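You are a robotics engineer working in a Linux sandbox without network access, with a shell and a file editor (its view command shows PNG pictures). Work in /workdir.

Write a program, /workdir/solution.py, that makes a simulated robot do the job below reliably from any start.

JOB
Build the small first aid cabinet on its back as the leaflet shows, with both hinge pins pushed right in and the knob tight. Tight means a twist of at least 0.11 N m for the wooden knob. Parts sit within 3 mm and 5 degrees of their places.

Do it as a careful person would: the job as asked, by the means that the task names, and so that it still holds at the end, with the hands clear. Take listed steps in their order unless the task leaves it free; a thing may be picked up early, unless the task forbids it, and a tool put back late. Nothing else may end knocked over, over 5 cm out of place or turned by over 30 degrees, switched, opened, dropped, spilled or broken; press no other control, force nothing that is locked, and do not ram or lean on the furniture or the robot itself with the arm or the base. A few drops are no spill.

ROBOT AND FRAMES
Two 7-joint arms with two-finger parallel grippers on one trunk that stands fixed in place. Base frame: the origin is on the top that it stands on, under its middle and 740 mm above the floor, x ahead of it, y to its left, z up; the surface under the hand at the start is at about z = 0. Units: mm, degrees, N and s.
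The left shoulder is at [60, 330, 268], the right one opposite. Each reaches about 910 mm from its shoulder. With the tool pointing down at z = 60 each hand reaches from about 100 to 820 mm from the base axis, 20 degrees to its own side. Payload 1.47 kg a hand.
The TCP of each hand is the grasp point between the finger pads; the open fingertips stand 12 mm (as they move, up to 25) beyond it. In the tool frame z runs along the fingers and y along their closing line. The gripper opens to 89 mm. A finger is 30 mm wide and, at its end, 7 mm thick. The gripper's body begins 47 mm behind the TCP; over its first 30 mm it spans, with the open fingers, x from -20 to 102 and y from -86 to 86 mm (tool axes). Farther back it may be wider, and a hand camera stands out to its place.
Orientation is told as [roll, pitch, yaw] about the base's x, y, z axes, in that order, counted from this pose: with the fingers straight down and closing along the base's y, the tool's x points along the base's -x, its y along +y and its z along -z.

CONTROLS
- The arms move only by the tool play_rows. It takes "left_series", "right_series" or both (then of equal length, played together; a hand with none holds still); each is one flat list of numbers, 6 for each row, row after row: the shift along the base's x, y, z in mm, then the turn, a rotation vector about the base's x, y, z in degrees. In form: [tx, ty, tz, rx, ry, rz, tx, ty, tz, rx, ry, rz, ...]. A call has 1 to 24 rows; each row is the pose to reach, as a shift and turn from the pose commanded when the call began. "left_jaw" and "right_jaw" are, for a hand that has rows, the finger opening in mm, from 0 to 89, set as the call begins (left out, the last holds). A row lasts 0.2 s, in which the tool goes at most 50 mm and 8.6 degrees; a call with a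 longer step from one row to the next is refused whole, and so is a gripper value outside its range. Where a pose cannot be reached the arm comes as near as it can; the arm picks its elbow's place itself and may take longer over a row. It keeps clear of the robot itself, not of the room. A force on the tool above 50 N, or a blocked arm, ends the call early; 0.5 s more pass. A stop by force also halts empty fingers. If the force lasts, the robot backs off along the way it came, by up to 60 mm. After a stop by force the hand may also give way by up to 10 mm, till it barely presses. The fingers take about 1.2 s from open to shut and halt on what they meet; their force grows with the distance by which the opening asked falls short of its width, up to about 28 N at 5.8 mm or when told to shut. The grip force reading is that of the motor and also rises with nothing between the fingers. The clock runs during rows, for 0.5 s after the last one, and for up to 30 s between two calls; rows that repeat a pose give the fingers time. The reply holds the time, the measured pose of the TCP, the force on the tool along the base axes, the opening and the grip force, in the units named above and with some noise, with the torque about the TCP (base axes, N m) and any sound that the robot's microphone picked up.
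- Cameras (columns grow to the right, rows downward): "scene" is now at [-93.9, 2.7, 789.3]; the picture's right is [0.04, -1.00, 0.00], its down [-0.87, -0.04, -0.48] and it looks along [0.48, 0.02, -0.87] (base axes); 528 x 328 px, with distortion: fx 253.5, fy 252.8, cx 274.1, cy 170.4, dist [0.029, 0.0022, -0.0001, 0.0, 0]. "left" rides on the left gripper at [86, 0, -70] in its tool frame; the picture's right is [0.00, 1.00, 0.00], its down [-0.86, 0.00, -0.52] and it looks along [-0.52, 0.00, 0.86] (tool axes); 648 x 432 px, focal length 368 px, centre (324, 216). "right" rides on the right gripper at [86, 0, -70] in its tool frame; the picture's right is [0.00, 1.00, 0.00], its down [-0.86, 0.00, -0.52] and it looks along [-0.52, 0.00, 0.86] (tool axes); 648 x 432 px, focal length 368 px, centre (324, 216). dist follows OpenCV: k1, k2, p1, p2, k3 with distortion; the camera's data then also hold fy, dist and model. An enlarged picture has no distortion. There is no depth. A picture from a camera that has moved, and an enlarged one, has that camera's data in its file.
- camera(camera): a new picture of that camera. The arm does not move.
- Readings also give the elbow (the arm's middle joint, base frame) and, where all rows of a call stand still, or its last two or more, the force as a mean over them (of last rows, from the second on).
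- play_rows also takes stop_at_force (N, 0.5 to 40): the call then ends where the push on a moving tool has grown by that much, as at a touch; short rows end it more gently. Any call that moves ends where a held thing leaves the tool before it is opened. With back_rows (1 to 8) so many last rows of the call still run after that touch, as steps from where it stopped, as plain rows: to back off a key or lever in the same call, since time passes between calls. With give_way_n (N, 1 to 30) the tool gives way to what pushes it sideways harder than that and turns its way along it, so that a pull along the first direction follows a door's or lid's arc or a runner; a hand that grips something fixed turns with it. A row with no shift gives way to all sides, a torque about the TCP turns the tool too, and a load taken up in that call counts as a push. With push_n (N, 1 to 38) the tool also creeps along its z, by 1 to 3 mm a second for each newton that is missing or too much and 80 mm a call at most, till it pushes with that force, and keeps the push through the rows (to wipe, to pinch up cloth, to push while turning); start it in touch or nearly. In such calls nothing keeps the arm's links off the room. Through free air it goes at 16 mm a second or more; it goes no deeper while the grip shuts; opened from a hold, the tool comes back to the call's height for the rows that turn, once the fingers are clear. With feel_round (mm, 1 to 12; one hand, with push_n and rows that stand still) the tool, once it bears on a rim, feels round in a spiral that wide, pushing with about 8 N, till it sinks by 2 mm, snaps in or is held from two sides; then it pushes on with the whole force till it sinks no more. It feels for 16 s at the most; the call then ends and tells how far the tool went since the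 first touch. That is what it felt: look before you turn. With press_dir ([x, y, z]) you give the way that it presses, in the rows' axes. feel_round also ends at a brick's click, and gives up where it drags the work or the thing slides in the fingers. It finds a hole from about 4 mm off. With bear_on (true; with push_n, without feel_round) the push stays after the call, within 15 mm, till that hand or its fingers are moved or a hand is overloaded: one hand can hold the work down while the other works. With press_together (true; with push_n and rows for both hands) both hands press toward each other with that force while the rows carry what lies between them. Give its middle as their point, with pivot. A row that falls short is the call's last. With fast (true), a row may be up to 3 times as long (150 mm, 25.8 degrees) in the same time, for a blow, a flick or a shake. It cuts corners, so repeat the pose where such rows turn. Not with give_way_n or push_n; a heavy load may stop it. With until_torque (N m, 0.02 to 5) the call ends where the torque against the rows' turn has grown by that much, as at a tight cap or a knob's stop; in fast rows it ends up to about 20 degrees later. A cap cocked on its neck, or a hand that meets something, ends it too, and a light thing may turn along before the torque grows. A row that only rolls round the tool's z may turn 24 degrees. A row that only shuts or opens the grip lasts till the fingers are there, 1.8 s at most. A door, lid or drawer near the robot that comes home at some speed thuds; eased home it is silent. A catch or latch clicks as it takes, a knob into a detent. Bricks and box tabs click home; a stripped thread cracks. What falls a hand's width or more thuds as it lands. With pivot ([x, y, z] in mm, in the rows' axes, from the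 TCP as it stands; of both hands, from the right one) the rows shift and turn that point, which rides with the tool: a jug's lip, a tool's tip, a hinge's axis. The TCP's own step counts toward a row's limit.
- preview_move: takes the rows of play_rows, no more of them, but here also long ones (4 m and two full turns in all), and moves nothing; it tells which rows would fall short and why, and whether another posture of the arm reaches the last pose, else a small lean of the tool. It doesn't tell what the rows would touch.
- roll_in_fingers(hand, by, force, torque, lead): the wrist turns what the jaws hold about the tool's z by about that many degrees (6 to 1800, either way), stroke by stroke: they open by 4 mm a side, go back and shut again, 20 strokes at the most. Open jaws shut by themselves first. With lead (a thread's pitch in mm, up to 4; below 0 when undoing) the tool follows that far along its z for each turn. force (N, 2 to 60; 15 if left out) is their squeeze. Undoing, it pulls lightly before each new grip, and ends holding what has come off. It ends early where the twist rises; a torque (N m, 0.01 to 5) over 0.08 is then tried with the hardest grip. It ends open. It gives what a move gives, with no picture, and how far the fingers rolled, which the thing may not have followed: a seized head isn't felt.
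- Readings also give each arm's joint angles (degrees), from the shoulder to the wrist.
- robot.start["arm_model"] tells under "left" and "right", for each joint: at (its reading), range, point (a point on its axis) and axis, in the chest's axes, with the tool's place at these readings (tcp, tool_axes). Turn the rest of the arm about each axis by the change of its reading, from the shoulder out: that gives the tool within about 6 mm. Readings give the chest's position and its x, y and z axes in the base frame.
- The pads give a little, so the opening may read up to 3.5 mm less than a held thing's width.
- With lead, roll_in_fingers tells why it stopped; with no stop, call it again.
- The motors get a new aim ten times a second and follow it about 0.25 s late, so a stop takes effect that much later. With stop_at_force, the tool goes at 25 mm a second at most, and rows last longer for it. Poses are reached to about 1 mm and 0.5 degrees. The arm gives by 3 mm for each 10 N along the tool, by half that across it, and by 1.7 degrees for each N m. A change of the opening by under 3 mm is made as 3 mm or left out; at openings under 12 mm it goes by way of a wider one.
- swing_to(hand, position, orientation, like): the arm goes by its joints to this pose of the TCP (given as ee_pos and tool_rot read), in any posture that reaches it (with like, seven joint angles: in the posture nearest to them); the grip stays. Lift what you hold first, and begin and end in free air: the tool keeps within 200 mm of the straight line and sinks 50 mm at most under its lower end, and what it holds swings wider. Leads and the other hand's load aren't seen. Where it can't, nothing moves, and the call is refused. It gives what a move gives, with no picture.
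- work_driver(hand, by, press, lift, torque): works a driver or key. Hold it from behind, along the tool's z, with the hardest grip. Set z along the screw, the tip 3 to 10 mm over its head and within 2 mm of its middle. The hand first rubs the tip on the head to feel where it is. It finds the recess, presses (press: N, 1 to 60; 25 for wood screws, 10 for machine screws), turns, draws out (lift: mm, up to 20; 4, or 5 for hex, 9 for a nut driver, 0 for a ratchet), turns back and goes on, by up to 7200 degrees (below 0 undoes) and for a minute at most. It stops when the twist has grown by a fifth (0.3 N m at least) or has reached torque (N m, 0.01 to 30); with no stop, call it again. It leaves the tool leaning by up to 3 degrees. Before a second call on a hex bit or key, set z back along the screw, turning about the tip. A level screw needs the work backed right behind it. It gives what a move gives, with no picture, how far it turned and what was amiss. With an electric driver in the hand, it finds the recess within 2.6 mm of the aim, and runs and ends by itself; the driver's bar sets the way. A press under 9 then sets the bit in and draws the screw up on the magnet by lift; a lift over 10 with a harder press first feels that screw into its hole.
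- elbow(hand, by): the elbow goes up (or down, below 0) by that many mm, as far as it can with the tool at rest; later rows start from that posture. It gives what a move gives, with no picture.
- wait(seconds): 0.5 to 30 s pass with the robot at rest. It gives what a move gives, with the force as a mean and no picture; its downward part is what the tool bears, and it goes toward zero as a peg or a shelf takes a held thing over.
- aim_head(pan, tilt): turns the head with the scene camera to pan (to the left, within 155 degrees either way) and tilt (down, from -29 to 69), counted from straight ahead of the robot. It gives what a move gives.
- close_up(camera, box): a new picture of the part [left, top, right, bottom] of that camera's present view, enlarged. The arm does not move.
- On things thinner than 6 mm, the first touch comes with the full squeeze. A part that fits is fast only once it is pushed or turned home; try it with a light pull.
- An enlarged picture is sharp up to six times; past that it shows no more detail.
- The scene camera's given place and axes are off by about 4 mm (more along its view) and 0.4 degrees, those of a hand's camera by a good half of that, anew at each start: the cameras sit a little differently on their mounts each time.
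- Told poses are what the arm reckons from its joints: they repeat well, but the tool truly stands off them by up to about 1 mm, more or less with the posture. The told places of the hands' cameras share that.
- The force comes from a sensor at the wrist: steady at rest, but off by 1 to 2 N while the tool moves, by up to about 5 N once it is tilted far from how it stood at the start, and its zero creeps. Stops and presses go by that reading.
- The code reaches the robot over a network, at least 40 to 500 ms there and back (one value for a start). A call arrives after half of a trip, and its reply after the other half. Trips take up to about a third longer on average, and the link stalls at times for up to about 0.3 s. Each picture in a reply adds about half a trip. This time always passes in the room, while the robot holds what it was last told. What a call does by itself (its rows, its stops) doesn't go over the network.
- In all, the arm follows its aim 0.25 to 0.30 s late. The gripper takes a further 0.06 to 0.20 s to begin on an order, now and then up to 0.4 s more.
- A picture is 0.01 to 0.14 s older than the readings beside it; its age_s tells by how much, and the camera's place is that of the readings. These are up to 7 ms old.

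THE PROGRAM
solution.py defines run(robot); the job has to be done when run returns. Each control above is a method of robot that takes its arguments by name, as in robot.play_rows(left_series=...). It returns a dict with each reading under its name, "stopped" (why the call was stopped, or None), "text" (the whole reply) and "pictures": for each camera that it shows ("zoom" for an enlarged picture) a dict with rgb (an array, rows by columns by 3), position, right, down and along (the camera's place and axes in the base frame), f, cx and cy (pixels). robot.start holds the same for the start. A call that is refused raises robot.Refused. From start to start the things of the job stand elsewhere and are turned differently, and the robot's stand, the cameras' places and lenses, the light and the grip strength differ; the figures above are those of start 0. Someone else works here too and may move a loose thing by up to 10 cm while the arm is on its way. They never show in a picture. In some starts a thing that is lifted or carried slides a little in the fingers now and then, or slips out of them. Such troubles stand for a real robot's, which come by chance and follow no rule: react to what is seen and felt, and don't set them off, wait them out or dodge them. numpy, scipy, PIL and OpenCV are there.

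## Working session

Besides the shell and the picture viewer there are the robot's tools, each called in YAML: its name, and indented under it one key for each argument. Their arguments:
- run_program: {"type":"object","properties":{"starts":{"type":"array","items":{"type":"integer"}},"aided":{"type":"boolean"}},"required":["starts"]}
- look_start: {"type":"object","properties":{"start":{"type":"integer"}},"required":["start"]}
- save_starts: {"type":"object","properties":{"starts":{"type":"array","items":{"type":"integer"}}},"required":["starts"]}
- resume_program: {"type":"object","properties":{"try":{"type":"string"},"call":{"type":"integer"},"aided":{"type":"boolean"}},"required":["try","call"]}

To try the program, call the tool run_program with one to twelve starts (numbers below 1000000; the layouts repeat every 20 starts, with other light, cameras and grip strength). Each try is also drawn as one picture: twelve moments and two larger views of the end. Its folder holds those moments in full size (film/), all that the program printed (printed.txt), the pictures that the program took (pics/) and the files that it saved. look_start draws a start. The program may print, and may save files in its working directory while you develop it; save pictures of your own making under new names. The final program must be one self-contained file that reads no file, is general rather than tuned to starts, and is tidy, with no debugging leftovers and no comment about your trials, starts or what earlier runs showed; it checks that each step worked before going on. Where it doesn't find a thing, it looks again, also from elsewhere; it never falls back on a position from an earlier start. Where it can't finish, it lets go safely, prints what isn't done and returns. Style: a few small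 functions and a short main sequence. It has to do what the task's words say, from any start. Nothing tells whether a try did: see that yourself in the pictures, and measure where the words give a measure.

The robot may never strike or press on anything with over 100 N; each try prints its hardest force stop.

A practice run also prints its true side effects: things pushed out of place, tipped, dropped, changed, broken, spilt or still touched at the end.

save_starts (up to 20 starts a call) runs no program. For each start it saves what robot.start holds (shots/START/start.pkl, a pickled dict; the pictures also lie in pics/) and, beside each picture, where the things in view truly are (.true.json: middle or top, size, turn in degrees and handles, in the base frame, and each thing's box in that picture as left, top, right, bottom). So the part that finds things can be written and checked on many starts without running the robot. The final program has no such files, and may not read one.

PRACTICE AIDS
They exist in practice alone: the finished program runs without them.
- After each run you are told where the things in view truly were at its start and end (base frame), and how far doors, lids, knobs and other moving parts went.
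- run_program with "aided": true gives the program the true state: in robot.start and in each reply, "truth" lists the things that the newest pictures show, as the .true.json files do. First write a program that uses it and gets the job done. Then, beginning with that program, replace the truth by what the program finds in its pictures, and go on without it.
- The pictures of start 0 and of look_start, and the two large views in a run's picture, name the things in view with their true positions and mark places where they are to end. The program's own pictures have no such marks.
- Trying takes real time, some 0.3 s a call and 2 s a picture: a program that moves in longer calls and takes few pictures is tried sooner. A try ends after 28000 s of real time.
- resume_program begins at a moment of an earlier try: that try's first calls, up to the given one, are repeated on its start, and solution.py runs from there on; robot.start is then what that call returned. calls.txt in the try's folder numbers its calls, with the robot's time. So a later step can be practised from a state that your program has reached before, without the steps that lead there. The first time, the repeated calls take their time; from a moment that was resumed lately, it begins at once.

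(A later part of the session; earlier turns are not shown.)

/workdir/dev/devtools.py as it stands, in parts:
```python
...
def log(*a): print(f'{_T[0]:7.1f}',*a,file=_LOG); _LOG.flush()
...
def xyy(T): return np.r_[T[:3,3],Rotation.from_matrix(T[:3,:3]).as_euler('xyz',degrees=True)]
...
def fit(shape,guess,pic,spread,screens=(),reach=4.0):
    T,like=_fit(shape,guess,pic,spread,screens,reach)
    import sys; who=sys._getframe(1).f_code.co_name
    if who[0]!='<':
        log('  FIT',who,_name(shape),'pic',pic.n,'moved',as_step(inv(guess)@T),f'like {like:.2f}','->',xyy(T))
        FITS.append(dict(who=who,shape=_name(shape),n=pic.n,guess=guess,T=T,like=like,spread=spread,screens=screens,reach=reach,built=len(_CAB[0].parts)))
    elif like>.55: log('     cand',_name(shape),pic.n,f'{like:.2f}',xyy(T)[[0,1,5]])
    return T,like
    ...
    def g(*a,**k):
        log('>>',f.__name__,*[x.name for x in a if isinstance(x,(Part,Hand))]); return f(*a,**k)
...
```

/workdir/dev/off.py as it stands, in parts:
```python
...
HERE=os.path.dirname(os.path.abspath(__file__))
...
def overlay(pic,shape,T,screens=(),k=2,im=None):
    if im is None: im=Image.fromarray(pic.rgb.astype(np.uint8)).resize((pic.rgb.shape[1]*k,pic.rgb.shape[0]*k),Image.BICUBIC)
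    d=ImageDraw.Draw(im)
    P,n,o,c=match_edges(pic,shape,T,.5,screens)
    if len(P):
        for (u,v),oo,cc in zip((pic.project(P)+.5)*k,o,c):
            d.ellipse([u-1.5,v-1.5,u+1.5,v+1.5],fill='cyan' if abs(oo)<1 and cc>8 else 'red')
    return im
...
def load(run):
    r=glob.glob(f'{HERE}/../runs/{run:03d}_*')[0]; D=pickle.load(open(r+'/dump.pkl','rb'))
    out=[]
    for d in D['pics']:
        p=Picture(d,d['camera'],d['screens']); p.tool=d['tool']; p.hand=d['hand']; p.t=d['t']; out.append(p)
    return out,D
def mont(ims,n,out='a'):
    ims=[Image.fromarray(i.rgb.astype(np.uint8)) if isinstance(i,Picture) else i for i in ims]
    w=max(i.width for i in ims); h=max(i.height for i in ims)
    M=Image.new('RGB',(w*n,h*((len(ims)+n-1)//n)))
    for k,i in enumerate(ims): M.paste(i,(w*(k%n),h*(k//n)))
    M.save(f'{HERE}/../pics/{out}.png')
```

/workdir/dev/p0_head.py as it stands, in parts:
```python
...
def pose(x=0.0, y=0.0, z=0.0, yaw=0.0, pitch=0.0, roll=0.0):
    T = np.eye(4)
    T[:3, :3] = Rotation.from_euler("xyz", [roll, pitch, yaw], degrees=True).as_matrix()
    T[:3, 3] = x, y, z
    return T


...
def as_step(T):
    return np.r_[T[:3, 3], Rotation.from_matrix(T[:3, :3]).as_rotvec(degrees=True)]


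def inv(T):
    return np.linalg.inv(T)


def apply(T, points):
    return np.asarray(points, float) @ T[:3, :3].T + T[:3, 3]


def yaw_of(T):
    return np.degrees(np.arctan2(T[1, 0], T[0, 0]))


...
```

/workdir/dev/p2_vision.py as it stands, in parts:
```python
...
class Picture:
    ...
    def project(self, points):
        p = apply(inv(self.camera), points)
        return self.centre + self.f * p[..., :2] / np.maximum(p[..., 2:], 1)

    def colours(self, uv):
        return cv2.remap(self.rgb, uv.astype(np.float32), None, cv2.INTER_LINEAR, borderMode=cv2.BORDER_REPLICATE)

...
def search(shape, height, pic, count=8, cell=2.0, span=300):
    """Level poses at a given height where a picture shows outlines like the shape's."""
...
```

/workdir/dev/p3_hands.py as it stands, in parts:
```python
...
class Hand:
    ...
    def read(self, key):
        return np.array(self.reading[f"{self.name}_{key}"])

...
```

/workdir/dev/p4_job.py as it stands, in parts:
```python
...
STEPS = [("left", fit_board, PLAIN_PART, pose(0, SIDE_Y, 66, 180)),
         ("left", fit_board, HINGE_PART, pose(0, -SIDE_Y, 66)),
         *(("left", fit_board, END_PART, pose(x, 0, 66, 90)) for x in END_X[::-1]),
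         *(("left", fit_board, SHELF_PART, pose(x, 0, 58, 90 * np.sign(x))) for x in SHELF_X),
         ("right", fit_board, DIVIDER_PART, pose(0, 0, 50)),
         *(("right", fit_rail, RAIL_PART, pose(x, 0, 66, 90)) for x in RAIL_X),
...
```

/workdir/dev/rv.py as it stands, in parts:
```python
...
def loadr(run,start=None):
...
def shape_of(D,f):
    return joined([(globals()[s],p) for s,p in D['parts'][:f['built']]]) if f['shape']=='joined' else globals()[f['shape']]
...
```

```bash
cd /workdir/dev; W=190 ./lg 28 9 175 250 | grep -v "^[0-9. ]* offset.*probe" | head -50
```

```text
 175.1 l n=1 {'left_jaw': 22.0} goal [355.9 295.8 127.3 -0.1 -0.1 168.] err [-0.12 0.07 1.2 -0. 0. 0.] F [0.1 -0.1 -0.1] M [0. -0.01 -0.01] w 22.0 q7 -7.4 
 175.1 PIC 27 left [356. 295.7 128.5 -0.1 -0.1 168.]
 175.1 FIT straddle HINGE_SIDE pic 27 moved [0.11 0.19 -0.1 0. -0. -0.03] like 0.96 -> [336.31 300.14 78.91 0. -0. 168.17]
 176.4 l n=3 goal [336.31 300.14 117.91 0. 0. 168.17] err [-0.27 -0.12 -0.51 -0.1 -0.1 -0.07] F [-0.2 0.1 0.2] M [-0.02 -0.05 0.01] w 22.0 q7 -7.9 
 179.4 l n=12 touch=6 goal [336.6 300.2 62.4 -0.1 -0.1 168.1] err [0.49 0.1 -0.2 -0. -0.1 -0.1] F [-0.2 0. -0.3] M [-0.01 -0.05 0.] w 22.0 q7 -7.6 
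 180.8 l n=1 {'left_jaw': 0.0} goal [336.1 300.2 62.2 -0.1 -0.2 168.] err [0.02 -0.1 -0. 0.5 0.1 0.1] F [0.1 0.3 -0.2] M [0. -0.06 0.] w 12.0 q7 -8.4 
 183.1 l n=8 touch=15 goal [336.12 300.41 99.27 0. -0.1 168.1] err [-0.63 0.19 0.23 -0.1 0. -0.1] F [0.2 -0.3 -1.3] M [0.03 0.02 -0.01] w 12.0 q7 -7.8 
 183.1 PIC 28 left [336.7 300.1 99.5 -0.1 -0.1 168.]
 183.1 INHAND hinge side 28 [-0.6 -7.2 -32.2] tilt 0
 189.3 l n=23 touch=4 goal [309.34 171.65 99.38 -0.05 -0.1 168.05] err [0.68 -0.62 -0.38 -0.15 -0. 0.25] F [0.4 1.3 -1.6] M [0.06 0. 0.19] w 12.0 q7 12.5 
 189.3 PIC 29 left [308.8 172.4 99. -0.2 -0.1 168.3]
 189.3 INHAND hinge side 29 [-1.6 -7.1 -32.7] tilt 0
 191.1 l n=23 touch=4 goal [281.98 43.2 99.27 0. -0.1 168.1] err [-0.42 -113.52 0.13 -0.3 0.1 0.4] F [-0.1 -0.1 -1.9] M [0. -0.04 0.] w 12.0 q7 15.5 STOP5 by as much as was asked; the comman
 191.1 PIC 30 left [305.8 154.2 99.4 -0.3 0. 168.5]
 191.1 INHAND hinge side 30 [-1.5 -7.2 -32.2] tilt 0
 192.3 l n=20 touch=4 goal [281.98 43.2 99.27 0. -0.1 168.1] err [-0.01 -110.16 -0.37 -0.4 0.2 0.4] F [-0.1 -0.4 -1.5] M [0.04 -0.04 0.] w 12.0 q7 16.3 STOP3 by as much as was asked; the com
 192.3 PIC 31 left [304.7 151. 98.9 -0.4 0.1 168.5]
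 192.3 INHAND hinge side 31 [-1.5 -7.4 -32.7] tilt 0
 193.9 l n=20 touch=4 goal [281.98 43.2 99.27 0. -0.1 168.1] err [0.31 -98.55 0.23 -0.4 0.1 0.5] F [-0.7 -0.8 -1.6] M [0.08 -0.1 0.] w 12.0 q7 18.2 STOP4 by as much as was asked; the command
 193.9 PIC 32 left [302. 139.7 99.5 -0.4 0. 168.6]
 193.9 INHAND hinge side 32 [-1.4 -6.7 -32.3] tilt 1
 198.7 l n=18 touch=4 goal [281.98 43.2 99.27 0. -0.1 168.1] err [-0.04 0.1 -0.07 0.3 -0.3 -0.6] F [0. -0.1 -1.3] M [0. -0.01 -0.01] w 12.0 q7 33.1 
 198.7 PIC 33 left [282. 43.1 99.2 0.3 -0.4 167.5]
 198.7 INHAND hinge side 33 [-1.3 -7.5 -32.9] tilt 0
 203.2 l n=19 touch=4 goal [282.22 42.92 99.27 -0. -0.1 -88.28] err [-0.28 0.09 0.23 0.1 0.4 -0.02] F [0. -0.3 -1.8] M [0.02 -0.01 0.] w 12.0 q7 135.1 
 203.2 PIC 34 left [282.3 43.2 99.5 0.1 0.3 -88.3]
 203.2 INHAND hinge side 34 [-1.6 -6.3 -32.2] tilt 1
 205.3 l n=6 touch=4 goal [312.21 43.82 99.27 0. -0.1 -88.28] err [0.22 -0.01 -0.27 -0. -0.1 -0.12] F [0. -0.4 -1.3] M [0.04 -0.02 0.] w 12.0 q7 134.9 
 205.3 PIC 35 left [312.2 43.6 99. -0. -0.2 -88.4]
 205.3 INHAND hinge side 35 [-1.4 -7.2 -32.7] tilt 0
 205.3 >> insert left
 206.2 l n=1 {'left_jaw': 0.0} goal [312.2 43.6 99. -0. -0.2 -88.4] err [-0. -0.1 0. -0. -0. 0.] F [0. -0.1 -1.3] M [0. -0.01 0.] w 12.0 q7 134.9 
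 206.2 PIC 36 left [312.1 43.6 99. -0. -0.2 -88.4]
 206.2 INHAND hinge side 36 [-1.4 -7.1 -32.7] tilt 0
 206.2 FIT refit joined pic 36 moved [0.98 -1.53 0.02 0. -0. -0.28] like 0.09 -> [363.67 44.63 12. 0. -0. -88.55]
 206.2 no reach left [365.6 27.16 394.38 0. 21. 90.]
 207.6 l n=3 goal [312.1 43.6 190. -0. -0.2 -88.4] err [-0.6 -0.08 -0.2 0. -0. 0.] F [0. -0.3 -2.1] M [0.04 -0.02 0.] w 12.0 q7 128.5 
 211.0 l n=14 goal [383.67 46.07 394.38 0. 21. 180.] err [-0.62 0.57 0.42 0.06 0. 0.37] F [-0.6 0. -1.6] M [-0.01 -0.09 0.] w 12.0 q7 43.2 
 212.2 l n=3 goal [383.67 46.07 394.38 0. 21. 180.] err [0.55 -0.43 -0.41 0.24 -0. -0.09] F [-0.6 -0.1 -1.6] M [0. -0.09 0.] w 12.0 q7 42.7 
 212.2 PIC 37 left [383.3 46.5 393.8 0.2 21. 179.9]
 212.2 INHAND hinge side 37 [-1. -6.6 -32.] tilt 21
 212.2 cand joined 37 0.57 [348.76 -32.24 -95.32]
 216.7 l n=13 goal [295.93 -27.78 190. 0. -0.2 -95.45] err [0.43 -0.09 -0.3 -0.4 0.1 -0.15] F [-0.4 0.1 -1.2] M [-0.01 -0.08 -0.01] w 12.0 q7 135.8 
 218.3 l n=5 goal [295.93 -27.78 98.93 0. -0.2 -95.45] err [-0.38 0.03 0.37 -0.1 -0.1 -0.15] F [-0.2 -0.4 -1.2] M [0.04 -0.06 0.] w 12.0 q7 144.9 
 219.1 l n=1 {'left_jaw': 0.0} goal [296. -27.4 99.3 -0.1 -0.3 -95.6] err [0.2 0.02 0.2 -0. -0. 0.] F [-0.1 -0.4 -1.4] M [0.04 -0.04 0.01] w 12.0 q7 144.9 
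 219.1 PIC 38 left [296. -27.6 99.5 -0.1 -0.3 -95.6]
 219.1 INHAND hinge side 38 [-1.8 -6.2 -32.2] tilt 0
 219.1 FIT refit joined pic 38 moved [0.16 -0.17 0.07 0. 0.01 -0.01] like 0.96 -> [348.57 -32.38 11.98 0. 0.01 -95.33]
 219.1 offset hinge side [-0.17 26.24 27.3 -0.1 -0.2 -0.27] touch_down
 220.9 l n=6 goal [269.89 -25.28 99.5 0. -0.1 -95.33] err [0.29 0.34 -0.1 0. -0.3 0.13] F [0.1 -0.2 -1.3] M [0.02 -0.01 -0.01] w 12.0 q7 145.2 
```

```bash
cd /workdir/dev; for a in "9 1575 1582" "4 205 211" "17 115 120" "17 420 425"; do set -- $a; ./lg 28 $1 $2 $3 'PIC|INHAND|SLID'; done; ./lg 28 4 630 640 'PIC|FIT|INH'; ./lg 28 17 845 862 'PIC|FIT|INH'
```

```text
 1577.3 PIC 112 left [350.6 76.3 144.5 0.1 0.1 168.4]
 1577.3 INHAND end board 112 [0.7 -0.2 -33.] tilt 0
 1578.6 PIC 113 left [349.8 77. 143.1 0. 0.1 174.1]
 1578.6 INHAND end board 113 [1.5 0.1 -32.6] tilt 0
 1581.0 SLID end board 40.9
 205.0 PIC 32 left [295.3 -70.6 100.7 -0.1 0.1 -92.2]
 205.0 INHAND hinge side 32 [-1.6 -6.3 -32.8] tilt 0
 207.5 PIC 33 left [324.9 -71.7 100.7 -0.1 0.1 -92.2]
 207.5 INHAND hinge side 33 [-0.7 -6.9 -32.8] tilt 0
 210.2 SLID hinge side 42.1
 117.6 PIC 22 left [431. -54.6 99.4 -0.2 -0.3 87.5]
 117.6 INHAND plain side 22 [-2.8 -0. -38.7] tilt 0
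 119.3 SLID plain side 18.5
 421.9 PIC 59 left [381.9 110. 143.3 0. 0.1 170.1]
 421.9 INHAND end board 59 [-0.9 0.8 -33.1] tilt 0
 424.5 SLID end board 40.0
 631.0 PIC 84 left [378.1 -115.7 138.3 -0. -0.2 -2.3]
 631.0 INHAND shelf 84 [-0.6 -0.3 -29.] tilt 0
 632.3 PIC 85 left [378.1 -115.5 138.2 -0. -0.2 -2.3]
 632.3 INHAND shelf 85 [-0.6 -0.5 -28.9] tilt 0
 632.3 FIT refit joined pic 85 moved [-1.78 -0.91 0.21 -0.03 0.04 -0.08] like 0.70 -> [379.5 -71.91 13.22 -0.03 0.04 -92.18]
 849.0 PIC 114 left [390.8 87.5 136.4 0. 0.1 39.3]
 849.0 INHAND shelf 114 [-1.7 -0.7 -28.6] tilt 0
 851.5 PIC 115 left [389.6 86.6 137. 0. 0.5 -3.]
 851.5 INHAND shelf 115 [-0.6 -0.6 -29.2] tilt 0
 857.5 PIC 116 left [384.2 -42. 137.2 0.1 0.1 -2.9]
 857.5 INHAND shelf 116 [-1.3 -1.1 -28.4] tilt 0
 860.5 PIC 117 left [381. -94.2 137.4 0.1 0.1 -2.9]
 860.5 INHAND shelf 117 [-1.1 -0.9 -28.6] tilt 0
 861.4 PIC 118 left [381. -94.2 137.1 0.1 0.1 -2.9]
 861.4 INHAND shelf 118 [-1.1 -0.9 -28.3] tilt 0
 861.4 FIT refit joined pic 118 moved [-1.94 0.5 0.09 -0.06 0.05 0.03] like 0.75 -> [383.98 -50.76 12.26 -0.06 0.05 -92.74]
```

```bash
cd /workdir/dev; cat > v.py <<'E'
from rv import *
# v.py run:start:n ... [k]
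ims=[]; k=float(os.environ.get('K',1))
for a in sys.argv[1:]:
    run,s,n=a.split(':'); P,D=loadr(int(run),s); n=int(n); p=P[n]
    im=Image.fromarray(p.rgb.astype(np.uint8)).resize((int(648*k),int(432*k)),Image.BICUBIC)
    if not os.environ.get('RAW'):
      for f in D['fits']:
        if f['n']==n: im=overlay(p,shape_of(D,f),f['T'],f['screens'],k=k,im=im)
    ImageDraw.Draw(im).text((5,5),a,fill='yellow'); ims.append(im)
mont(ims,int(os.environ.get('C',3)))
E
python3 v.py 28:9:113 28:4:33 28:17:22 28:17:59 28:4:85 28:17:118
```

```text
(no output)
```

View /workdir/pics/a.png

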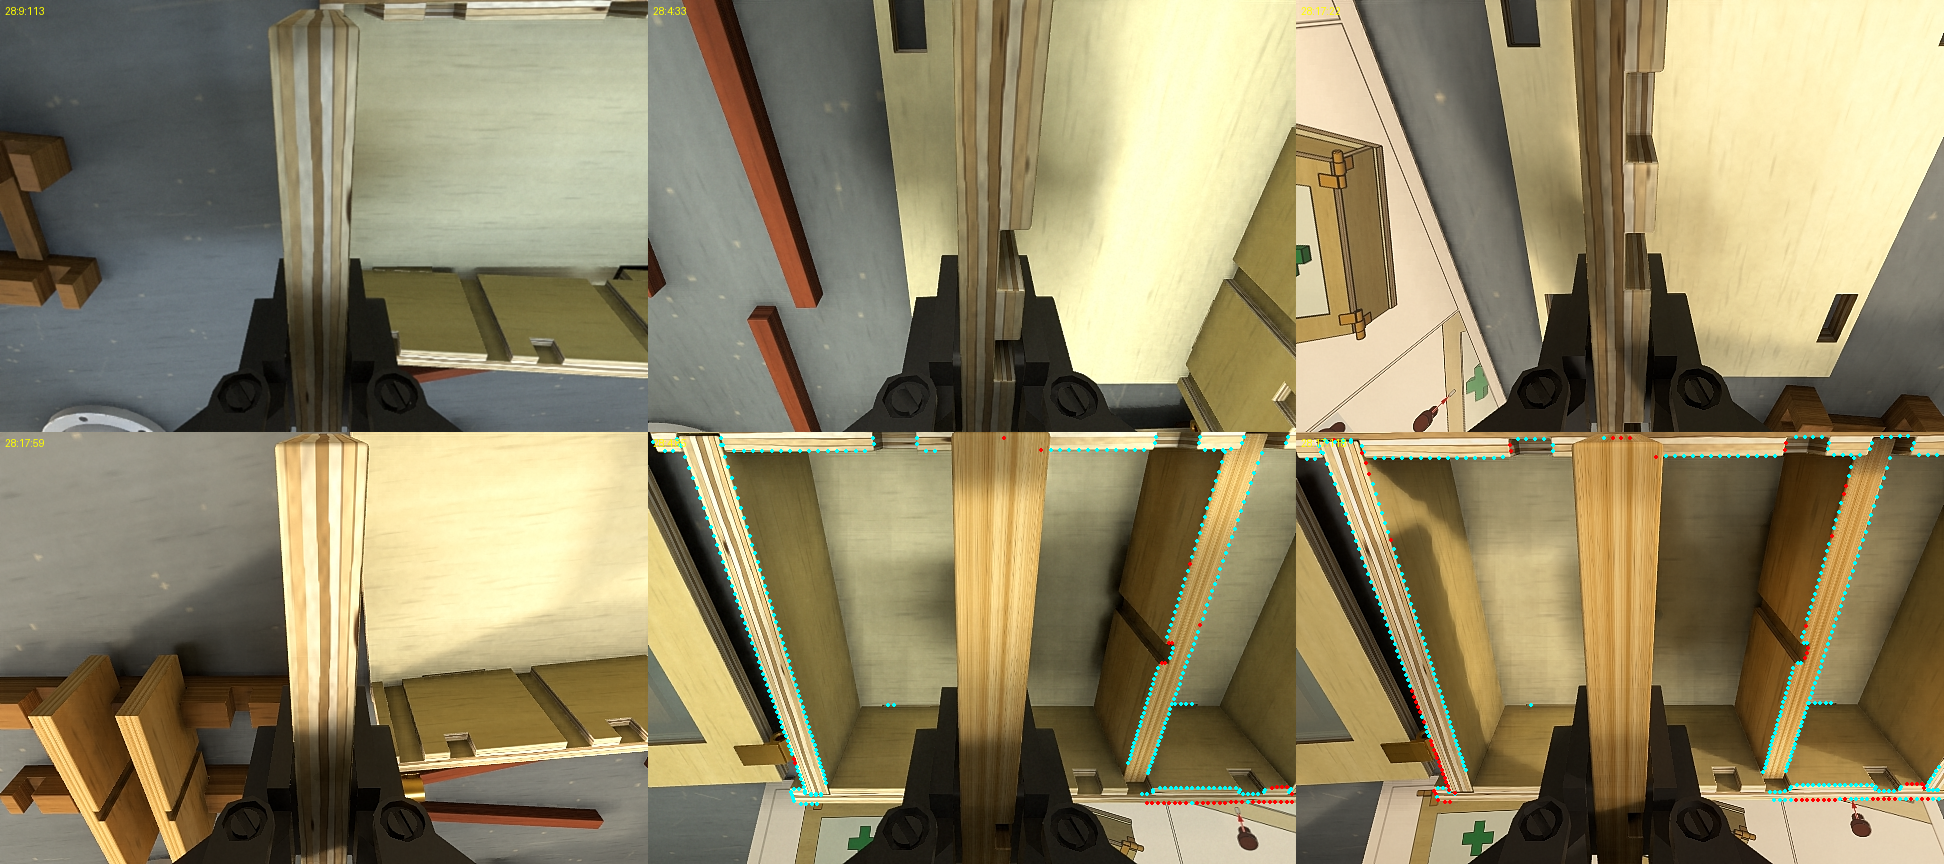

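```bash
cd /workdir/dev; cat > pk.py <<'E'
from rv import *
import re
R=[]
for a in sys.argv[1:]:
    run,s=map(int,a.split(':')); P,D=loadr(run,s); L=open(f'{HERE}/../runs/{run:03d}_start{s}/log.txt').read().split('\n'); last=None
    for l in L:
        m=re.search(r'FIT refit joined pic (\d+)',l)
        if m: last=int(m[1])
        if 'PROBE' in l and 'True' in l and 'side' not in l and 'knob' not in l:
            x,y,yaw=map(float,l.split('[')[1].strip(']').split()); f=[f for f in D['fits'] if f['n']==last and f['who']=='refit'][0]; p=P[last]
            if f['built']>=len(D['parts']): continue
            place=D['parts'][f['built']][1]; part=next(st[2] for st in STEPS if st[2].name==p.part)
            C=pose(*f['T'][:2,3],f['guess'][2,3],yaw_of(f['T'])); M=pose(z=(58 if p.part=='divider' else 66)-place[2,3])@place
            W=C@M@pose(x,y,0,yaw); flip=np.sign((p.tool[:3,0]@W[:3,0])); out=[]
            for sp in [f['spread'],(3,3,2,.05,.05,1),(3,3,2,.2,.2,1),(3,3,2,.5,.5,1)]:
                T,like=fit(shape_of(D,f),f['guess'],p,sp,f['screens'])
                e=as_step(inv(T@M)@W); out+=[e[0]*flip,e[1]*flip]
            R.append(out)
            if os.environ.get('V'): print(s,p.hand[0],f'{p.part:9s}',np.array(out).round(1),as_step(inv(C)@T)[2:5].round(1))
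R=np.array(R); print(len(R),'mean',R.mean(0),'\nrms',np.sqrt((R**2).mean(0)))
E
V=1 python3 pk.py 28:0 28:4 28:17
```

```text
0 l end board [ 0.9 -0.4  0.9 -0.4  0.9 -0.4  0.8 -0.4] [0.1 0.1 0.1]
0 l end board [-0.1 -0.  -0.1 -0.  -0.1  0.  -0.1  0. ] [ 0.1  0.1 -0.2]
0 l shelf     [ 0.1 -0.1  0.1 -0.1  0.1 -0.1  0.1 -0.1] [ 0.3  0.1 -0.1]
0 l shelf     [-1.4 -0.4 -1.4 -0.4 -1.3 -0.3 -1.3 -0.3] [ 0.2 -0.   0.1]
0 r divider   [-0.8  0.8 -0.8  0.8 -0.8  0.8 -0.8  0.8] [ 0.7  0.  -0.1]
0 r rail      [-0.2  0.  -0.2  0.  -0.2  0.  -0.2 -0. ] [ 0.1 -0.1  0.1]
0 r rail      [0.7 0.3 0.7 0.3 0.7 0.3 0.7 0.3] [ 0.2 -0.1  0.1]
0 r rail      [0.9 0.2 0.9 0.2 0.9 0.1 0.9 0.1] [ 0.4 -0.1  0.3]
4 l end board [-0.   0.1 -0.   0.  -0.1  0.1 -0.1  0.2] [-0.2 -0.2  0. ]
4 l end board [ 0.6 -0.   0.6 -0.   0.6 -0.   0.6 -0. ] [0.3 0.1 0. ]
4 l shelf     [0.3 0.2 0.3 0.2 0.3 0.2 0.3 0.2] [ 0.1 -0.  -0.1]
4 l shelf     [ 1.6 -1.6  1.6 -1.6  1.6 -1.5  1.6 -1.5] [ 0.2 -0.1  0.1]
4 r divider   [ 1.4 -0.   1.8  1.   2.1  0.9  2.2  1.3] [1.7 0.6 1.1]
4 l rail      [1.8 0.3 1.8 0.3 1.8 0.4 1.8 0.4] [-0.2 -0.3 -0.2]
4 l rail      [ 1.9 -0.1  1.9 -0.1  1.9 -0.1  1.9 -0.1] [ 0.  -0.2 -0.1]
4 r rail      [-0.4  0.1 -0.4  0.1 -0.4 -0.  -0.4 -0. ] [-0.6 -0.1  0.3]
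17 l end board [0.5 0.3 0.5 0.3 0.5 0.3 0.5 0.3] [ 0.1 -0.   0.1]
17 l end board [ 0.4 -0.4  0.1  0.4  0.1  0.4  0.4  0. ] [1.  0.3 0.2]
17 l shelf     [0.4 0.1 0.4 0.1 0.4 0.2 0.4 0.2] [-0.1 -0.1 -0.1]
17 l shelf     [ 1.  -1.3  1.  -1.3  1.  -1.1  1.  -1.1] [ 0.2 -0.3  0.3]
17 r divider   [ 0.1 -0.7  0.1 -0.7  0.1 -0.8  0.1 -0.8] [-1.4 -0.  -0. ]
17 r rail      [ 0.6  0.   0.6 -0.   0.6 -0.   0.6 -0. ] [-1.8 -0.4 -0.2]
17 l rail      [ 1.5 -0.3  1.5 -0.3  1.5 -0.2  1.5 -0.2] [ 0.4  0.1 -0.2]
17 r rail      [-0.3  0.2 -0.3  0.2 -0.3  0.2 -0.3  0.2] [-1.4 -0.1  0.1]
24 mean [ 0.48 -0.11  0.48 -0.04  0.49 -0.03  0.51 -0.02] 
rms [0.93 0.52 0.96 0.56 0.98 0.52 0.99 0.55]
```

```bash
cd /workdir/dev; ./lg 28 4 632 835 'FIT|offset.*(probe|touch)' | awk '/offset/{gsub(/[\[\]]/,""); printf "(%.1f %.1f z%.1f p%.1f w%.1f) ",$4,$5,$6,$8,$9; next}{print "\n"$0}'; echo; ./lg 28 17 861 905 'FIT|offset.*(probe|touch)' | awk '/offset/{gsub(/[\[\]]/,""); printf "(%.1f %.1f z%.1f p%.1f w%.1f) ",$4,$5,$6,$8,$9; next}{print "\n"$0}'; echo;  ./lg 28 17 866 875 'l n='
```

```text
 632.3 FIT refit joined pic 85 moved [-1.78 -0.91 0.21 -0.03 0.04 -0.08] like 0.70 -> [379.5 -71.91 13.22 -0.03 0.04 -92.18]
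(0.8 -5.6 z15.9 p-0.1 w-0.1) (-0.2 0.4 z15.4 p-0.0 w0.4) (-0.6 -0.3 z-0.9 p-0.0 w0.4) (0.2 0.4 z0.0 p-0.0 w-0.0) (-0.5 -0.6 z-0.1 p-0.0 w-0.0) (1.0 0.3 z0.0 p-0.1 w-0.1) (-0.7 -0.1 z0.0 p-0.1 w0.1) (0.2 -0.4 z-0.2 p0.1 w-0.0) (-0.4 0.2 z-0.1 p-0.1 w-0.0) (1.2 0.4 z0.1 p-0.0 w-0.0) (0.8 -0.3 z0.1 p-0.1 w-0.0) (-1.4 -0.7 z-0.6 p0.3 w-0.1) (-1.1 0.6 z0.1 p-0.0 w0.3) (-2.1 0.1 z-0.4 p0.1 w0.1) (0.3 0.9 z0.0 p-0.2 w-0.1) (1.2 -0.6 z-0.3 p-0.0 w-0.0) (-1.1 0.8 z0.1 p-0.2 w0.2) (0.5 -1.5 z-1.2 p0.4 w-0.1) (-0.6 -0.4 z-0.0 p0.2 w-0.1) (-2.2 1.5 z0.1 p-0.3 w0.1) (-2.1 -0.4 z-0.1 p-0.2 w0.2) (2.4 -0.6 z-0.8 p0.3 w-0.4) (2.7 0.6 z-0.2 p-0.2 w0.1) (-2.2 0.2 z-0.2 p-0.0 w0.1) (0.3 -0.8 z-0.7 p0.1 w-0.2) (-0.2 0.3 z0.1 p-0.1 w-0.0) (1.9 0.1 z-0.2 p-0.1 w-0.0) (-1.5 0.3 z-0.3 p0.2 w-0.1) 
 697.5 FIT refit joined pic 86 moved [-0.4 -0.16 0.18 -0.05 0.02 0.12] like 0.68 -> [379.35 -71.5 13.18 -0.05 0.02 -92.06]
(-0.6 -4.0 z16.8 p-0.2 w-0.1) (-0.0 0.0 z16.4 p-0.2 w-0.1) (0.3 0.0 z-0.1 p-0.2 w-0.1) (-0.1 -1.1 z-0.5 p0.1 w-0.2) (0.0 0.6 z-0.0 p-0.1 w0.2) (-0.0 -0.2 z-0.2 p-0.0 w0.2) (-0.3 -0.1 z-0.0 p0.3 w-0.1) (0.3 -0.2 z-0.4 p-0.0 w-0.1) (1.2 0.1 z-0.0 p-0.1 w0.3) (-0.9 0.2 z-0.2 p-0.1 w-0.3) (-1.5 -0.3 z-0.0 p-0.1 w0.2) (1.1 0.9 z-0.3 p-0.0 w-0.1) (1.1 -0.6 z-0.0 p0.2 w0.2) (-0.8 0.7 z-0.3 p0.1 w0.1) (-0.9 -0.8 z-0.4 p0.1 w0.1) (0.9 0.4 z0.1 p-0.2 w-0.0) (-1.3 -0.0 z0.1 p-0.0 w-0.0) (0.0 -0.6 z-0.2 p0.1 w0.1) (1.9 0.2 z-0.2 p-0.1 w0.1) (0.0 0.9 z-0.3 p-0.1 w-0.5) (0.7 -1.1 z-0.7 p-0.1 w0.1) (1.9 0.3 z0.2 p0.2 w-0.3) (-1.9 0.5 z-0.6 p0.3 w0.2) (0.1 0.9 z0.0 p-0.2 w-0.1) (1.3 -0.1 z-0.1 p-0.1 w-0.2) (-0.7 -0.3 z-0.2 p-0.2 w0.5) (1.6 -0.2 z0.2 p0.2 w-0.0) (-1.7 0.9 z-0.8 p0.3 w-0.0) 
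 764.9 FIT refit joined pic 87 moved [0.05 0.11 0.2 -0.03 0.01 -0.01] like 0.71 -> [379.46 -71.55 13.21 -0.03 0.01 -92.07]
(-0.6 -3.9 z16.8 p-0.2 w-0.0) (0.7 0.2 z17.2 p0.2 w-0.0) (0.3 0.1 z-0.0 p0.2 w-0.1) (-0.0 -0.3 z-0.2 p-0.0 w-0.0) (-0.3 1.1 z-0.2 p-0.0 w0.3) (1.1 -0.2 z0.0 p-0.0 w-0.0) (-0.7 0.6 z-0.2 p-0.0 w-0.1) (0.2 0.9 z-0.2 p-0.0 w-0.0) (-0.5 -1.1 z-0.7 p0.1 w-0.0) (-0.9 0.4 z-0.3 p-0.1 w-0.1) (-0.2 -0.8 z-0.7 p-0.2 w0.1) (1.7 0.9 z0.2 p0.3 w0.2) (0.1 -0.4 z-0.3 p-0.0 w0.1) (0.5 1.0 z-0.2 p-0.1 w-0.1) (-1.7 -0.7 z-0.3 p-0.0 w-0.0) (0.9 0.4 z-0.3 p-0.1 w-0.0) (-0.9 -0.5 z-0.1 p0.1 w-0.0) (-0.1 0.5 z-0.3 p0.1 w0.2) (-1.9 0.1 z-0.6 p0.3 w-0.1) (1.1 -1.5 z-1.1 p-0.4 w0.2) (1.1 0.0 z-0.6 p0.1 w-0.3) (0.9 -0.7 z-0.5 p0.0 w0.4) (-1.2 0.2 z-0.4 p-0.0 w0.1) (2.1 -0.3 z-0.5 p-0.1 w0.1) (-0.1 0.2 z-0.4 p-0.0 w-0.2) (0.5 -0.5 z-0.7 p-0.0 w-0.1) (0.9 0.7 z-0.2 p-0.1 w0.1) (1.6 -1.6 z-5.2 p0.4 w0.1) 

 861.4 FIT refit joined pic 118 moved [-1.94 0.5 0.09 -0.06 0.05 0.03] like 0.75 -> [383.98 -50.76 12.26 -0.06 0.05 -92.74]
(-0.8 -5.6 z15.1 p-0.1 w-0.2) (-0.3 0.1 z15.8 p-0.1 w0.3) (-0.1 -0.3 z-0.2 p0.0 w0.2) (0.5 0.2 z-0.1 p0.1 w-0.1) (-1.4 -0.1 z-0.2 p0.0 w0.2) (0.8 0.2 z-0.2 p-0.0 w0.1) (-0.3 -0.8 z-0.3 p0.1 w-0.2) (-0.6 0.0 z-0.3 p-0.0 w-0.1) (0.9 -0.6 z-0.4 p0.1 w-0.1) (-0.3 1.0 z-0.2 p-0.1 w0.1) (0.0 -0.6 z-0.4 p-0.1 w0.3) (-0.5 0.5 z-0.2 p-0.1 w0.0) (1.6 0.3 z-0.0 p0.1 w-0.1) (-0.0 -0.4 z-0.7 p0.0 w-0.1) (-1.2 -0.0 z0.0 p-0.1 w-0.1) (0.9 0.6 z-0.3 p0.0 w0.0) (1.0 -1.0 z-1.7 p0.1 w-0.1) (-1.5 -0.0 z-0.4 p0.0 w0.1) (-0.3 -1.3 z-1.5 p-0.1 w-0.2) (1.0 -1.4 z-4.5 p0.1 w-0.1) 
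 866.2 l n=14 touch=2 goal [382. -88.6 115.2 0.1 0.1 -2.5] err [-0.09 -0.39 6.6 -0. 0.1 -0.] F [-0.3 0.3 -0.2] M [-0.06 -0.03 0.03] w 12.0 q7 -122.5 STOP10 by as much as was asked; the commanded pose now lies o
 868.4 l n=10 touch=2 goal [381.86 -92.71 116.8 0. 0.2 -2.74] err [0.42 0.13 4.9 -0.3 0.1 -0.16] F [-1. 0.4 -0.2] M [-0.06 -0.12 0.02] w 12.0 q7 -123.0 STOP7 by as much as was asked; the commanded pose now lies
 870.5 l n=10 touch=2 goal [381.46 -92.69 116.8 0. 0.2 -2.74] err [-0.97 -0.06 4.8 0.2 0. 0.24] F [-0.9 0.7 -0.2] M [-0.13 -0.18 0.01] w 12.0 q7 -122.0 STOP7 by as much as was asked; the commanded pose now lies
 872.4 l n=9 touch=2 goal [381.65 -92.9 116.8 0. 0.2 -2.74] err [1.02 0.35 4.8 -0.3 -0. 0.04] F [-0.9 0.4 0.1] M [-0.08 -0.15 0.03] w 12.0 q7 -122.7 STOP7 by as much as was asked; the commanded pose now lies on
 874.6 l n=10 touch=2 goal [381.45 -92.89 116.8 0. 0.2 -2.74] err [0.06 -0.51 4.7 0.2 0.1 -0.16] F [-0.8 0.1 0.1] M [-0.08 -0.14 -0.01] w 12.0 q7 -122.3 STOP8 by as much as was asked; the commanded pose now lie
```

```bash
cd /workdir/dev; cat > z1.py <<'E'
from rv import *
ims=[]
for s,n in((4,85),(17,118)):
    P,D=loadr(28,s); p=P[n]; f=[f for f in D['fits'] if f['n']==n][0]
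    im=overlay(p,shape_of(D,f),f['T'],f['screens'],k=3)
    ims+=[im.crop((0,0,1944,150)),im.crop((0,950,1944,1180))]
    print([ (x['name'],x['centre'],x['yaw'],x['tilt']) for x in p.truth if any(k in x['name'] for k in('side','back','end b','shelf'))],xyy(f['T']))
M=Image.new('RGB',(1944,760)); y=0
for im in ims: M.paste(im,(0,y)); y+=im.height
M.save('../pics/a.png')
E
python3 z1.py
```

```text
[('cabinet back panel', [380.0, -74.0, 6.0], -92.0, 0), ('hinge side', [291.0, -71.0, 46.0], -92.0, 0), ('plain side', [464.0, -77.0, 40.0], 88.0, 0), ('end board', [385.0, 51.0, 45.0], -92.0, 0), ('grooved shelf', [378.0, -116.0, 124.0], 88.0, 0), ('end board', [376.0, -200.0, 45.0], -92.0, 0), ('grooved shelf', [382.0, -32.0, 41.0], -92.0, 0)] [379.5  -71.91  13.22  -0.03   0.04 -92.18]
[('cabinet back panel', [384.0, -54.0, 6.0], -93.0, 0), ('hinge side', [294.0, -50.0, 46.0], -93.0, 0), ('plain side', [467.0, -58.0, 40.0], 87.0, 0), ('end board', [391.0, 72.0, 45.0], -93.0, 0), ('grooved shelf', [380.0, -95.0, 123.0], 87.0, 0), ('end board', [377.0, -180.0, 45.0], -93.0, 0), ('grooved shelf', [386.0, -12.0, 41.0], -93.0, 0)] [383.98 -50.76  12.26  -0.06   0.05 -92.74]
```

View /workdir/pics/a.png

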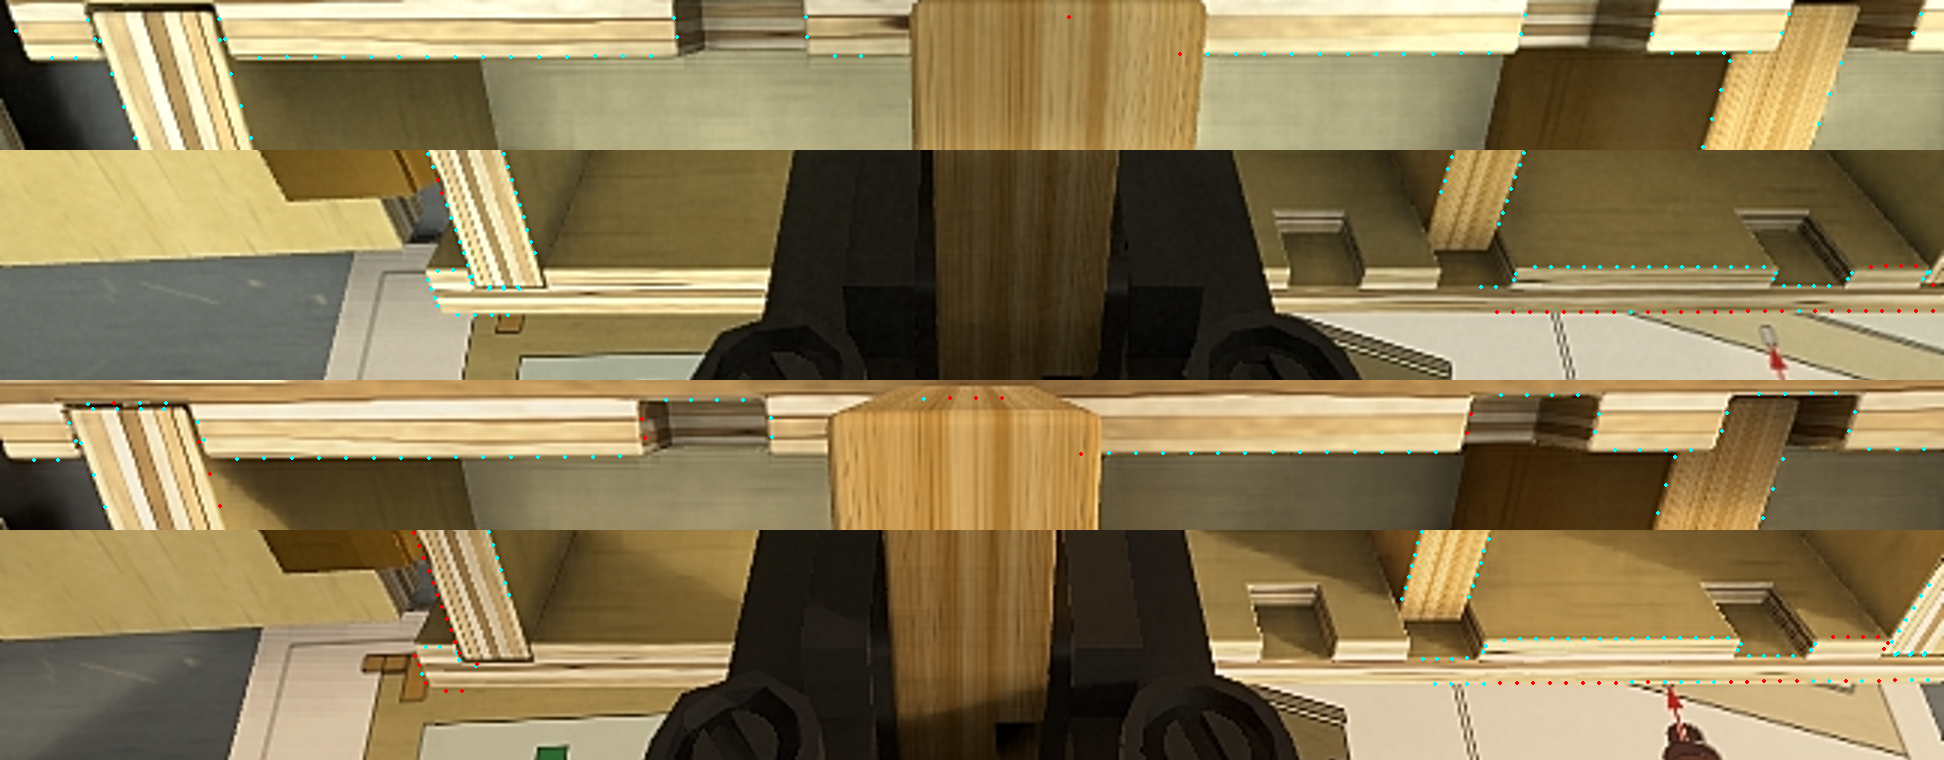

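```bash
cd /workdir/dev; cat > z2.py <<'E'
from rv import *
for s in (17,4):
    P,D=loadr(28,s); m0=None
    for n,d in enumerate(D['pics']):
        if d['hand']=='left' and d['part'] in('shelf','end board'):
            p=P[n]; m=inv(d['tool'])@d['camera']
            if m0 is None: m0=m
            ys=np.arange(-20,20,.05); g=p.colours(p.project(apply(d['tool'],[(-15,y,-18) for y in ys]))[None])[0].mean(1); dk=ys[g<g.min()+14]
            print(s,n,d['part'][0],f"yaw {yaw_of(d['tool']):.0f}",(m-m0)[:3,3].round(1),f'{dk[[0,-1]].mean():.1f}/{np.ptp(dk):.0f}',end=' | ' if n%3 else '\n')
    print()
E
python3 z2.py
```

```text
17 46 e yaw 170 [0. 0. 0.] 0.0/25 | 17 47 e yaw 170 [ 0.  -0.1 -0.3] -2.0/36 | 17 48 e yaw 170 [ 0.1 -0.6 -0.3] -4.0/32
17 49 e yaw 177 [ 0.2  0.  -0.1] -3.8/32 | 17 50 e yaw 177 [-0.1 -0.2 -0.3] 0.9/23 | 17 51 e yaw 177 [-0.2 -0.4  0.4] 0.8/23
17 52 e yaw 177 [ 0.1 -0.3 -0.3] 0.8/23 | 17 53 e yaw 177 [ 0.  -0.2 -0.3] 0.9/23 | 17 57 e yaw 170 [-0.1 -0.2  0.2] -0.1/25
17 58 e yaw 170 [-0.2 -0.4 -0.2] -0.2/25 | 17 59 e yaw 170 [ 0.3 -0.3 -0.4] 0.7/23 | 17 60 e yaw 170 [ 0.2 -0.3 -0.3] 0.2/25
17 61 e yaw 177 [-0.2  0.1 -0.1] 0.2/25 | 17 62 e yaw 177 [ 0.1 -0.4 -0.1] -0.2/25 | 17 63 e yaw 177 [ 0.1 -0.2 -0. ] -0.1/25
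17 66 e yaw 170 [-0.2 -0.2 -0.2] -0.2/25
17 67 e yaw 170 [ 0.1  0.  -0.3] 0.2/25 | 17 68 e yaw 170 [-0.3 -0.3  0. ] 0.8/35 | 17 69 e yaw 170 [ 0.2 -0.2 -0.1] 0.4/26
17 70 e yaw 177 [-0.   0.1 -0.3] 0.2/25 | 17 71 e yaw 178 [-0.2 -0.3  0.3] -0.2/25 | 17 72 e yaw 178 [-0.3 -0.2  0.4] -0.1/25
17 75 e yaw 170 [ 0.1  0.1 -0.1] 0.1/25
17 76 e yaw 170 [-0.1 -0.1 -0.1] 0.0/25 | 17 77 e yaw 170 [-0.1 -0.1  0.2] 3.6/29 | 17 78 e yaw 170 [ 0.1 -0.2 -0.2] -0.0/25
17 79 e yaw 177 [-0.5 -0.2 -0.2] -0.1/25 | 17 80 e yaw 177 [-0.1 -0.1 -0.2] -0.0/25 | 17 81 e yaw 177 [-0.1 -0.1 -0.1] 0.0/25
17 84 e yaw 170 [-0.1 -0.3 -0.4] -0.1/25
17 85 e yaw 170 [-0.1 -0.3  0.1] -0.2/25 | 17 86 e yaw 170 [ 0.1 -0.  -0.4] 3.6/29 | 17 87 e yaw 170 [-0.3 -0.3 -0.2] -3.9/32
17 88 e yaw 177 [ 0.  -0.  -0.1] -3.8/32 | 17 89 e yaw 177 [-0.2 -0.1 -0.1] -2.5/30 | 17 90 e yaw 177 [-0.2 -0.1  0. ] -2.5/30
17 91 e yaw 176 [ 0.2 -0.2  0. ] -3.9/32 | 17 92 e yaw 90 [ 0.3  0.7 -0.1] 0.9/25 | 17 93 e yaw -180 [-0.3 -0.1 -0.2] 1.0/23
17 94 e yaw 90 [0.4 0.6 0.4] 0.7/25 | 17 95 e yaw 90 [0.3 0.9 0.2] -0.1/22 | 17 96 e yaw 180 [-0.3 -0.3  0. ] -0.2/25
17 97 e yaw 135 [0.2 0.4 0.1] 0.5/25 | 17 98 e yaw 177 [-0.1  0.1 -0. ] -2.2/30 | 17 102 s yaw 170 [-0.2 -0.2 -0.1] -2.9/30
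17 103 s yaw 170 [ 0.  -0.1 -0.2] -0.1/25 | 17 104 s yaw 170 [ 0.2 -0.2 -0.5] -3.8/32 | 17 105 s yaw 177 [-0.  -0.2 -0. ] -3.3/31
17 106 s yaw 177 [-0.2 -0.4 -0.1] 0.7/23 | 17 107 s yaw 177 [-0.2 -0.4 -0.1] 0.9/23 | 17 111 s yaw 170 [-0.2 -0.2 -0.4] -0.1/25
17 112 s yaw 170 [-0.1 -0.3 -0.2] -0.2/25 | 17 113 s yaw 170 [ 0.1 -0.3 -0. ] -2.3/29 | 17 114 s yaw 39 [ 0.1  1.3 -0.2] 1.7/25
17 115 s yaw -3 [-0.4  1.2 -0.1] 1.5/25 | 17 116 s yaw -3 [-0.8  1.4 -0.3] 0.1/22 | 17 117 s yaw -3 [-0.8  1.4 -0.2] 1.6/25
17 118 s yaw -3 [-0.8  1.4 -0.2] 1.6/25 | 
4 47 e yaw 163 [0. 0. 0.] -0.0/25 | 4 48 e yaw 163 [-0.   0.1 -0.2] -0.1/25
4 49 e yaw 163 [-0.4 -0.4  0.1] 0.2/35 | 4 50 e yaw 163 [-0.  -0.1 -0. ] -3.0/31 | 4 51 e yaw 178 [-0.3 -0.2  0.7] -10.6/5
4 52 e yaw 177 [-0.6 -0.4 -0. ] 1.9/21 | 4 53 e yaw 178 [-0.6  0.1 -0. ] 0.1/25 | 4 54 e yaw 178 [-0.5 -0.3 -0.1] -0.3/25
4 55 e yaw 178 [-0.5 -0.2 -0.1] -0.2/25 | 4 59 e yaw 163 [-0.3 -0.2 -0.1] -0.3/25 | 4 60 e yaw 163 [-0.2 -0.1 -0.3] -11.4/6
4 61 e yaw 163 [-0.4  0.2 -0.2] -10.3/4 | 4 62 e yaw 163 [-0.2 -0.   0.1] -14.0/11 | 4 63 e yaw 178 [-0.4 -0.1 -0.1] -10.5/4
4 64 e yaw 178 [-0.4  0.1  0.3] -10.4/4 | 4 65 e yaw 178 [-0.4  0.2  0.3] -10.3/4 | 4 69 s yaw 163 [-0.3  0.3  0.1] -3.2/32
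4 70 s yaw 162 [-0.  -0.  -0.4] -0.1/25 | 4 71 s yaw 162 [ 0.   0.1 -0.2] -3.7/33 | 4 72 s yaw 178 [-0.3 -0.1  0.1] -0.2/25
4 73 s yaw 178 [-0.3 -0.2  0.2] 1.9/21 | 4 74 s yaw 178 [-0.4 -0.2  0.2] -0.4/25 | 4 78 s yaw 162 [-0.1  0.2 -0. ] 0.1/25
4 79 s yaw 162 [ 0.1 -0.1 -0.1] -0.3/25 | 4 80 s yaw 162 [-0.1  0.2 -0.1] -3.6/33 | 4 81 s yaw 34 [-0.7  2.  -0. ] 2.3/25
4 82 s yaw -2 [-1.6  1.9 -0.1] 2.1/26 | 4 83 s yaw -2 [-2.   2.1 -0. ] 2.4/26 | 4 84 s yaw -2 [-1.6  1.8 -0.2] 2.1/26
4 85 s yaw -2 [-1.6  1.7 -0.1] 2.0/26 | 4 86 s yaw -2 [-1.4  1.8 -0. ] 2.1/26 | 4 87 s yaw -2 [-1.5  2.  -0.2] 2.2/26
```

```bash
cd /workdir/dev; cat > sg.py <<'E'
from rv import *
import pickle
if not os.path.exists('/tmp/sg.pkl'):
  A=[]
  for run,ss in ((27,(0,1,2,3,4,6,9,11,13,17,18,19)),(28,(0,4,9,17))):
   for s in ss:
    P,D=loadr(run,s)
    for n,d in enumerate(D['pics']):
        if not d['part'] or d['part'] in('rail','door','hinge pin','knob') or not d['truth']: continue
        part=next(st[2] for st in STEPS if st[2].name==d['part'])
        H=d['tool']@pose(0,0,-part.grasp[1]); c=[x for x in d['truth'] if d['part'].split()[-1] in x['name']]
        if not c: continue
        x=min(c,key=lambda x:np.linalg.norm(x['centre']-H[:3,3])); e=apply(inv(H),x['centre'])
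        if abs(e[0])>8: continue
        tz=-e[2]-{'hinge side':32.5,'plain side':38.5,'end board':33,'shelf':29,'divider':25}[d['part']]
        p=P[n]; ys=np.arange(-14,14,.1)
        img=p.colours(p.project(apply(d['tool'],np.array([[(-15,y,z) for y in ys] for z in np.arange(-14,12,2)]))))
        A.append((run,s,n,d['part'],part.width,-part.grasp[1],tz,img))
  pickle.dump(A,open('/tmp/sg.pkl','wb'))
A=pickle.load(open('/tmp/sg.pkl','rb')); ys=np.arange(-14,14,.1); zs=np.arange(-14,12,2)
def est(img,w,top,k,add,q):
    red=img[...,0]; black=np.percentile(red[:,abs(ys)>8.5],25)
    wd=[]
    for r,z in zip(red,zs):
        b=r<k*black+add
        l,rr=ys[b&(ys<0)],ys[b&(ys>0)]
        if len(l)<5 or len(rr)<5: continue
        wd.append(np.sum(~b&(ys>l[0])&(ys<rr[-1]))*.1/(70-z))
    return top-70+w/max(np.percentile(wd,q),.01) if wd else 0
for k,add,q in itertools.product((1.2,1.4,1.6),(4,8,12),(50,75)):
    e=np.array([est(a[7],a[4],a[5],k,add,q)-a[6] for a in A]); print(k,add,q,np.percentile(e,[0,1,5,50,95,99,100]).round(1))
print(len(A),sorted(round(a[6]) for a in A)[-25:])
E
python3 sg.py
```

```text
1.2 4 50 [-75.6 -21.  -14.7  -1.7   0.3   2.6 137.8]
1.2 4 75 [-76.  -22.5 -15.7  -2.1  -0.    2.3 115.6]
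1.2 8 50 [-75.3 -21.9 -12.9  -1.3   0.6   3.6 243.7]
1.2 8 75 [-75.6 -24.7 -13.8  -1.7   0.1   2.  221.5]
1.2 12 50 [-74.9 -16.6  -7.4  -1.    1.1   6.1 646.3]
1.2 12 75 [-75.3 -17.9  -9.5  -1.4   0.5   1.3 439.8]
1.4 4 50 [ -75.3  -20.9  -12.6   -1.2    0.8    4.6 1144.8]
1.4 4 75 [-75.7 -22.  -13.7  -1.6   0.3   2.7 616.8]
1.4 8 50 [-74.9 -17.   -4.8  -0.9   1.5   6.8 730.3]
1.4 8 75 [-75.3 -17.8  -6.2  -1.3   0.6   1.4 246.7]
1.4 12 50 [ -74.4   -6.    -2.4   -0.6    3.3   12.3 1144.8]
1.4 12 75 [-75.2  -7.7  -3.   -1.    0.9   8.  704.8]
1.6 4 50 [ -74.9  -18.5   -3.9   -0.8    2.     8.9 1144.8]
1.6 4 75 [ -75.3  -18.8   -5.    -1.3    0.7    2.8 1144.8]
1.6 8 50 [ -74.4   -6.3   -2.4   -0.5    4.7   14.7 1144.8]
1.6 8 75 [ -75.2   -8.7   -2.9   -1.     0.9    9.3 1144.8]
1.6 12 50 [ -74.4   -4.7   -2.2   -0.2    9.2   25.9 1144.8]
1.6 12 75 [ -74.9   -5.5   -2.6   -0.7    1.5   10.5 1144.8]
551 [5, 5, 5, 6, 6, 6, 6, 6, 7, 7, 7, 7, 7, 7, 7, 8, 12, 12, 12, 19, 25, 26, 26, 79, 81]
```

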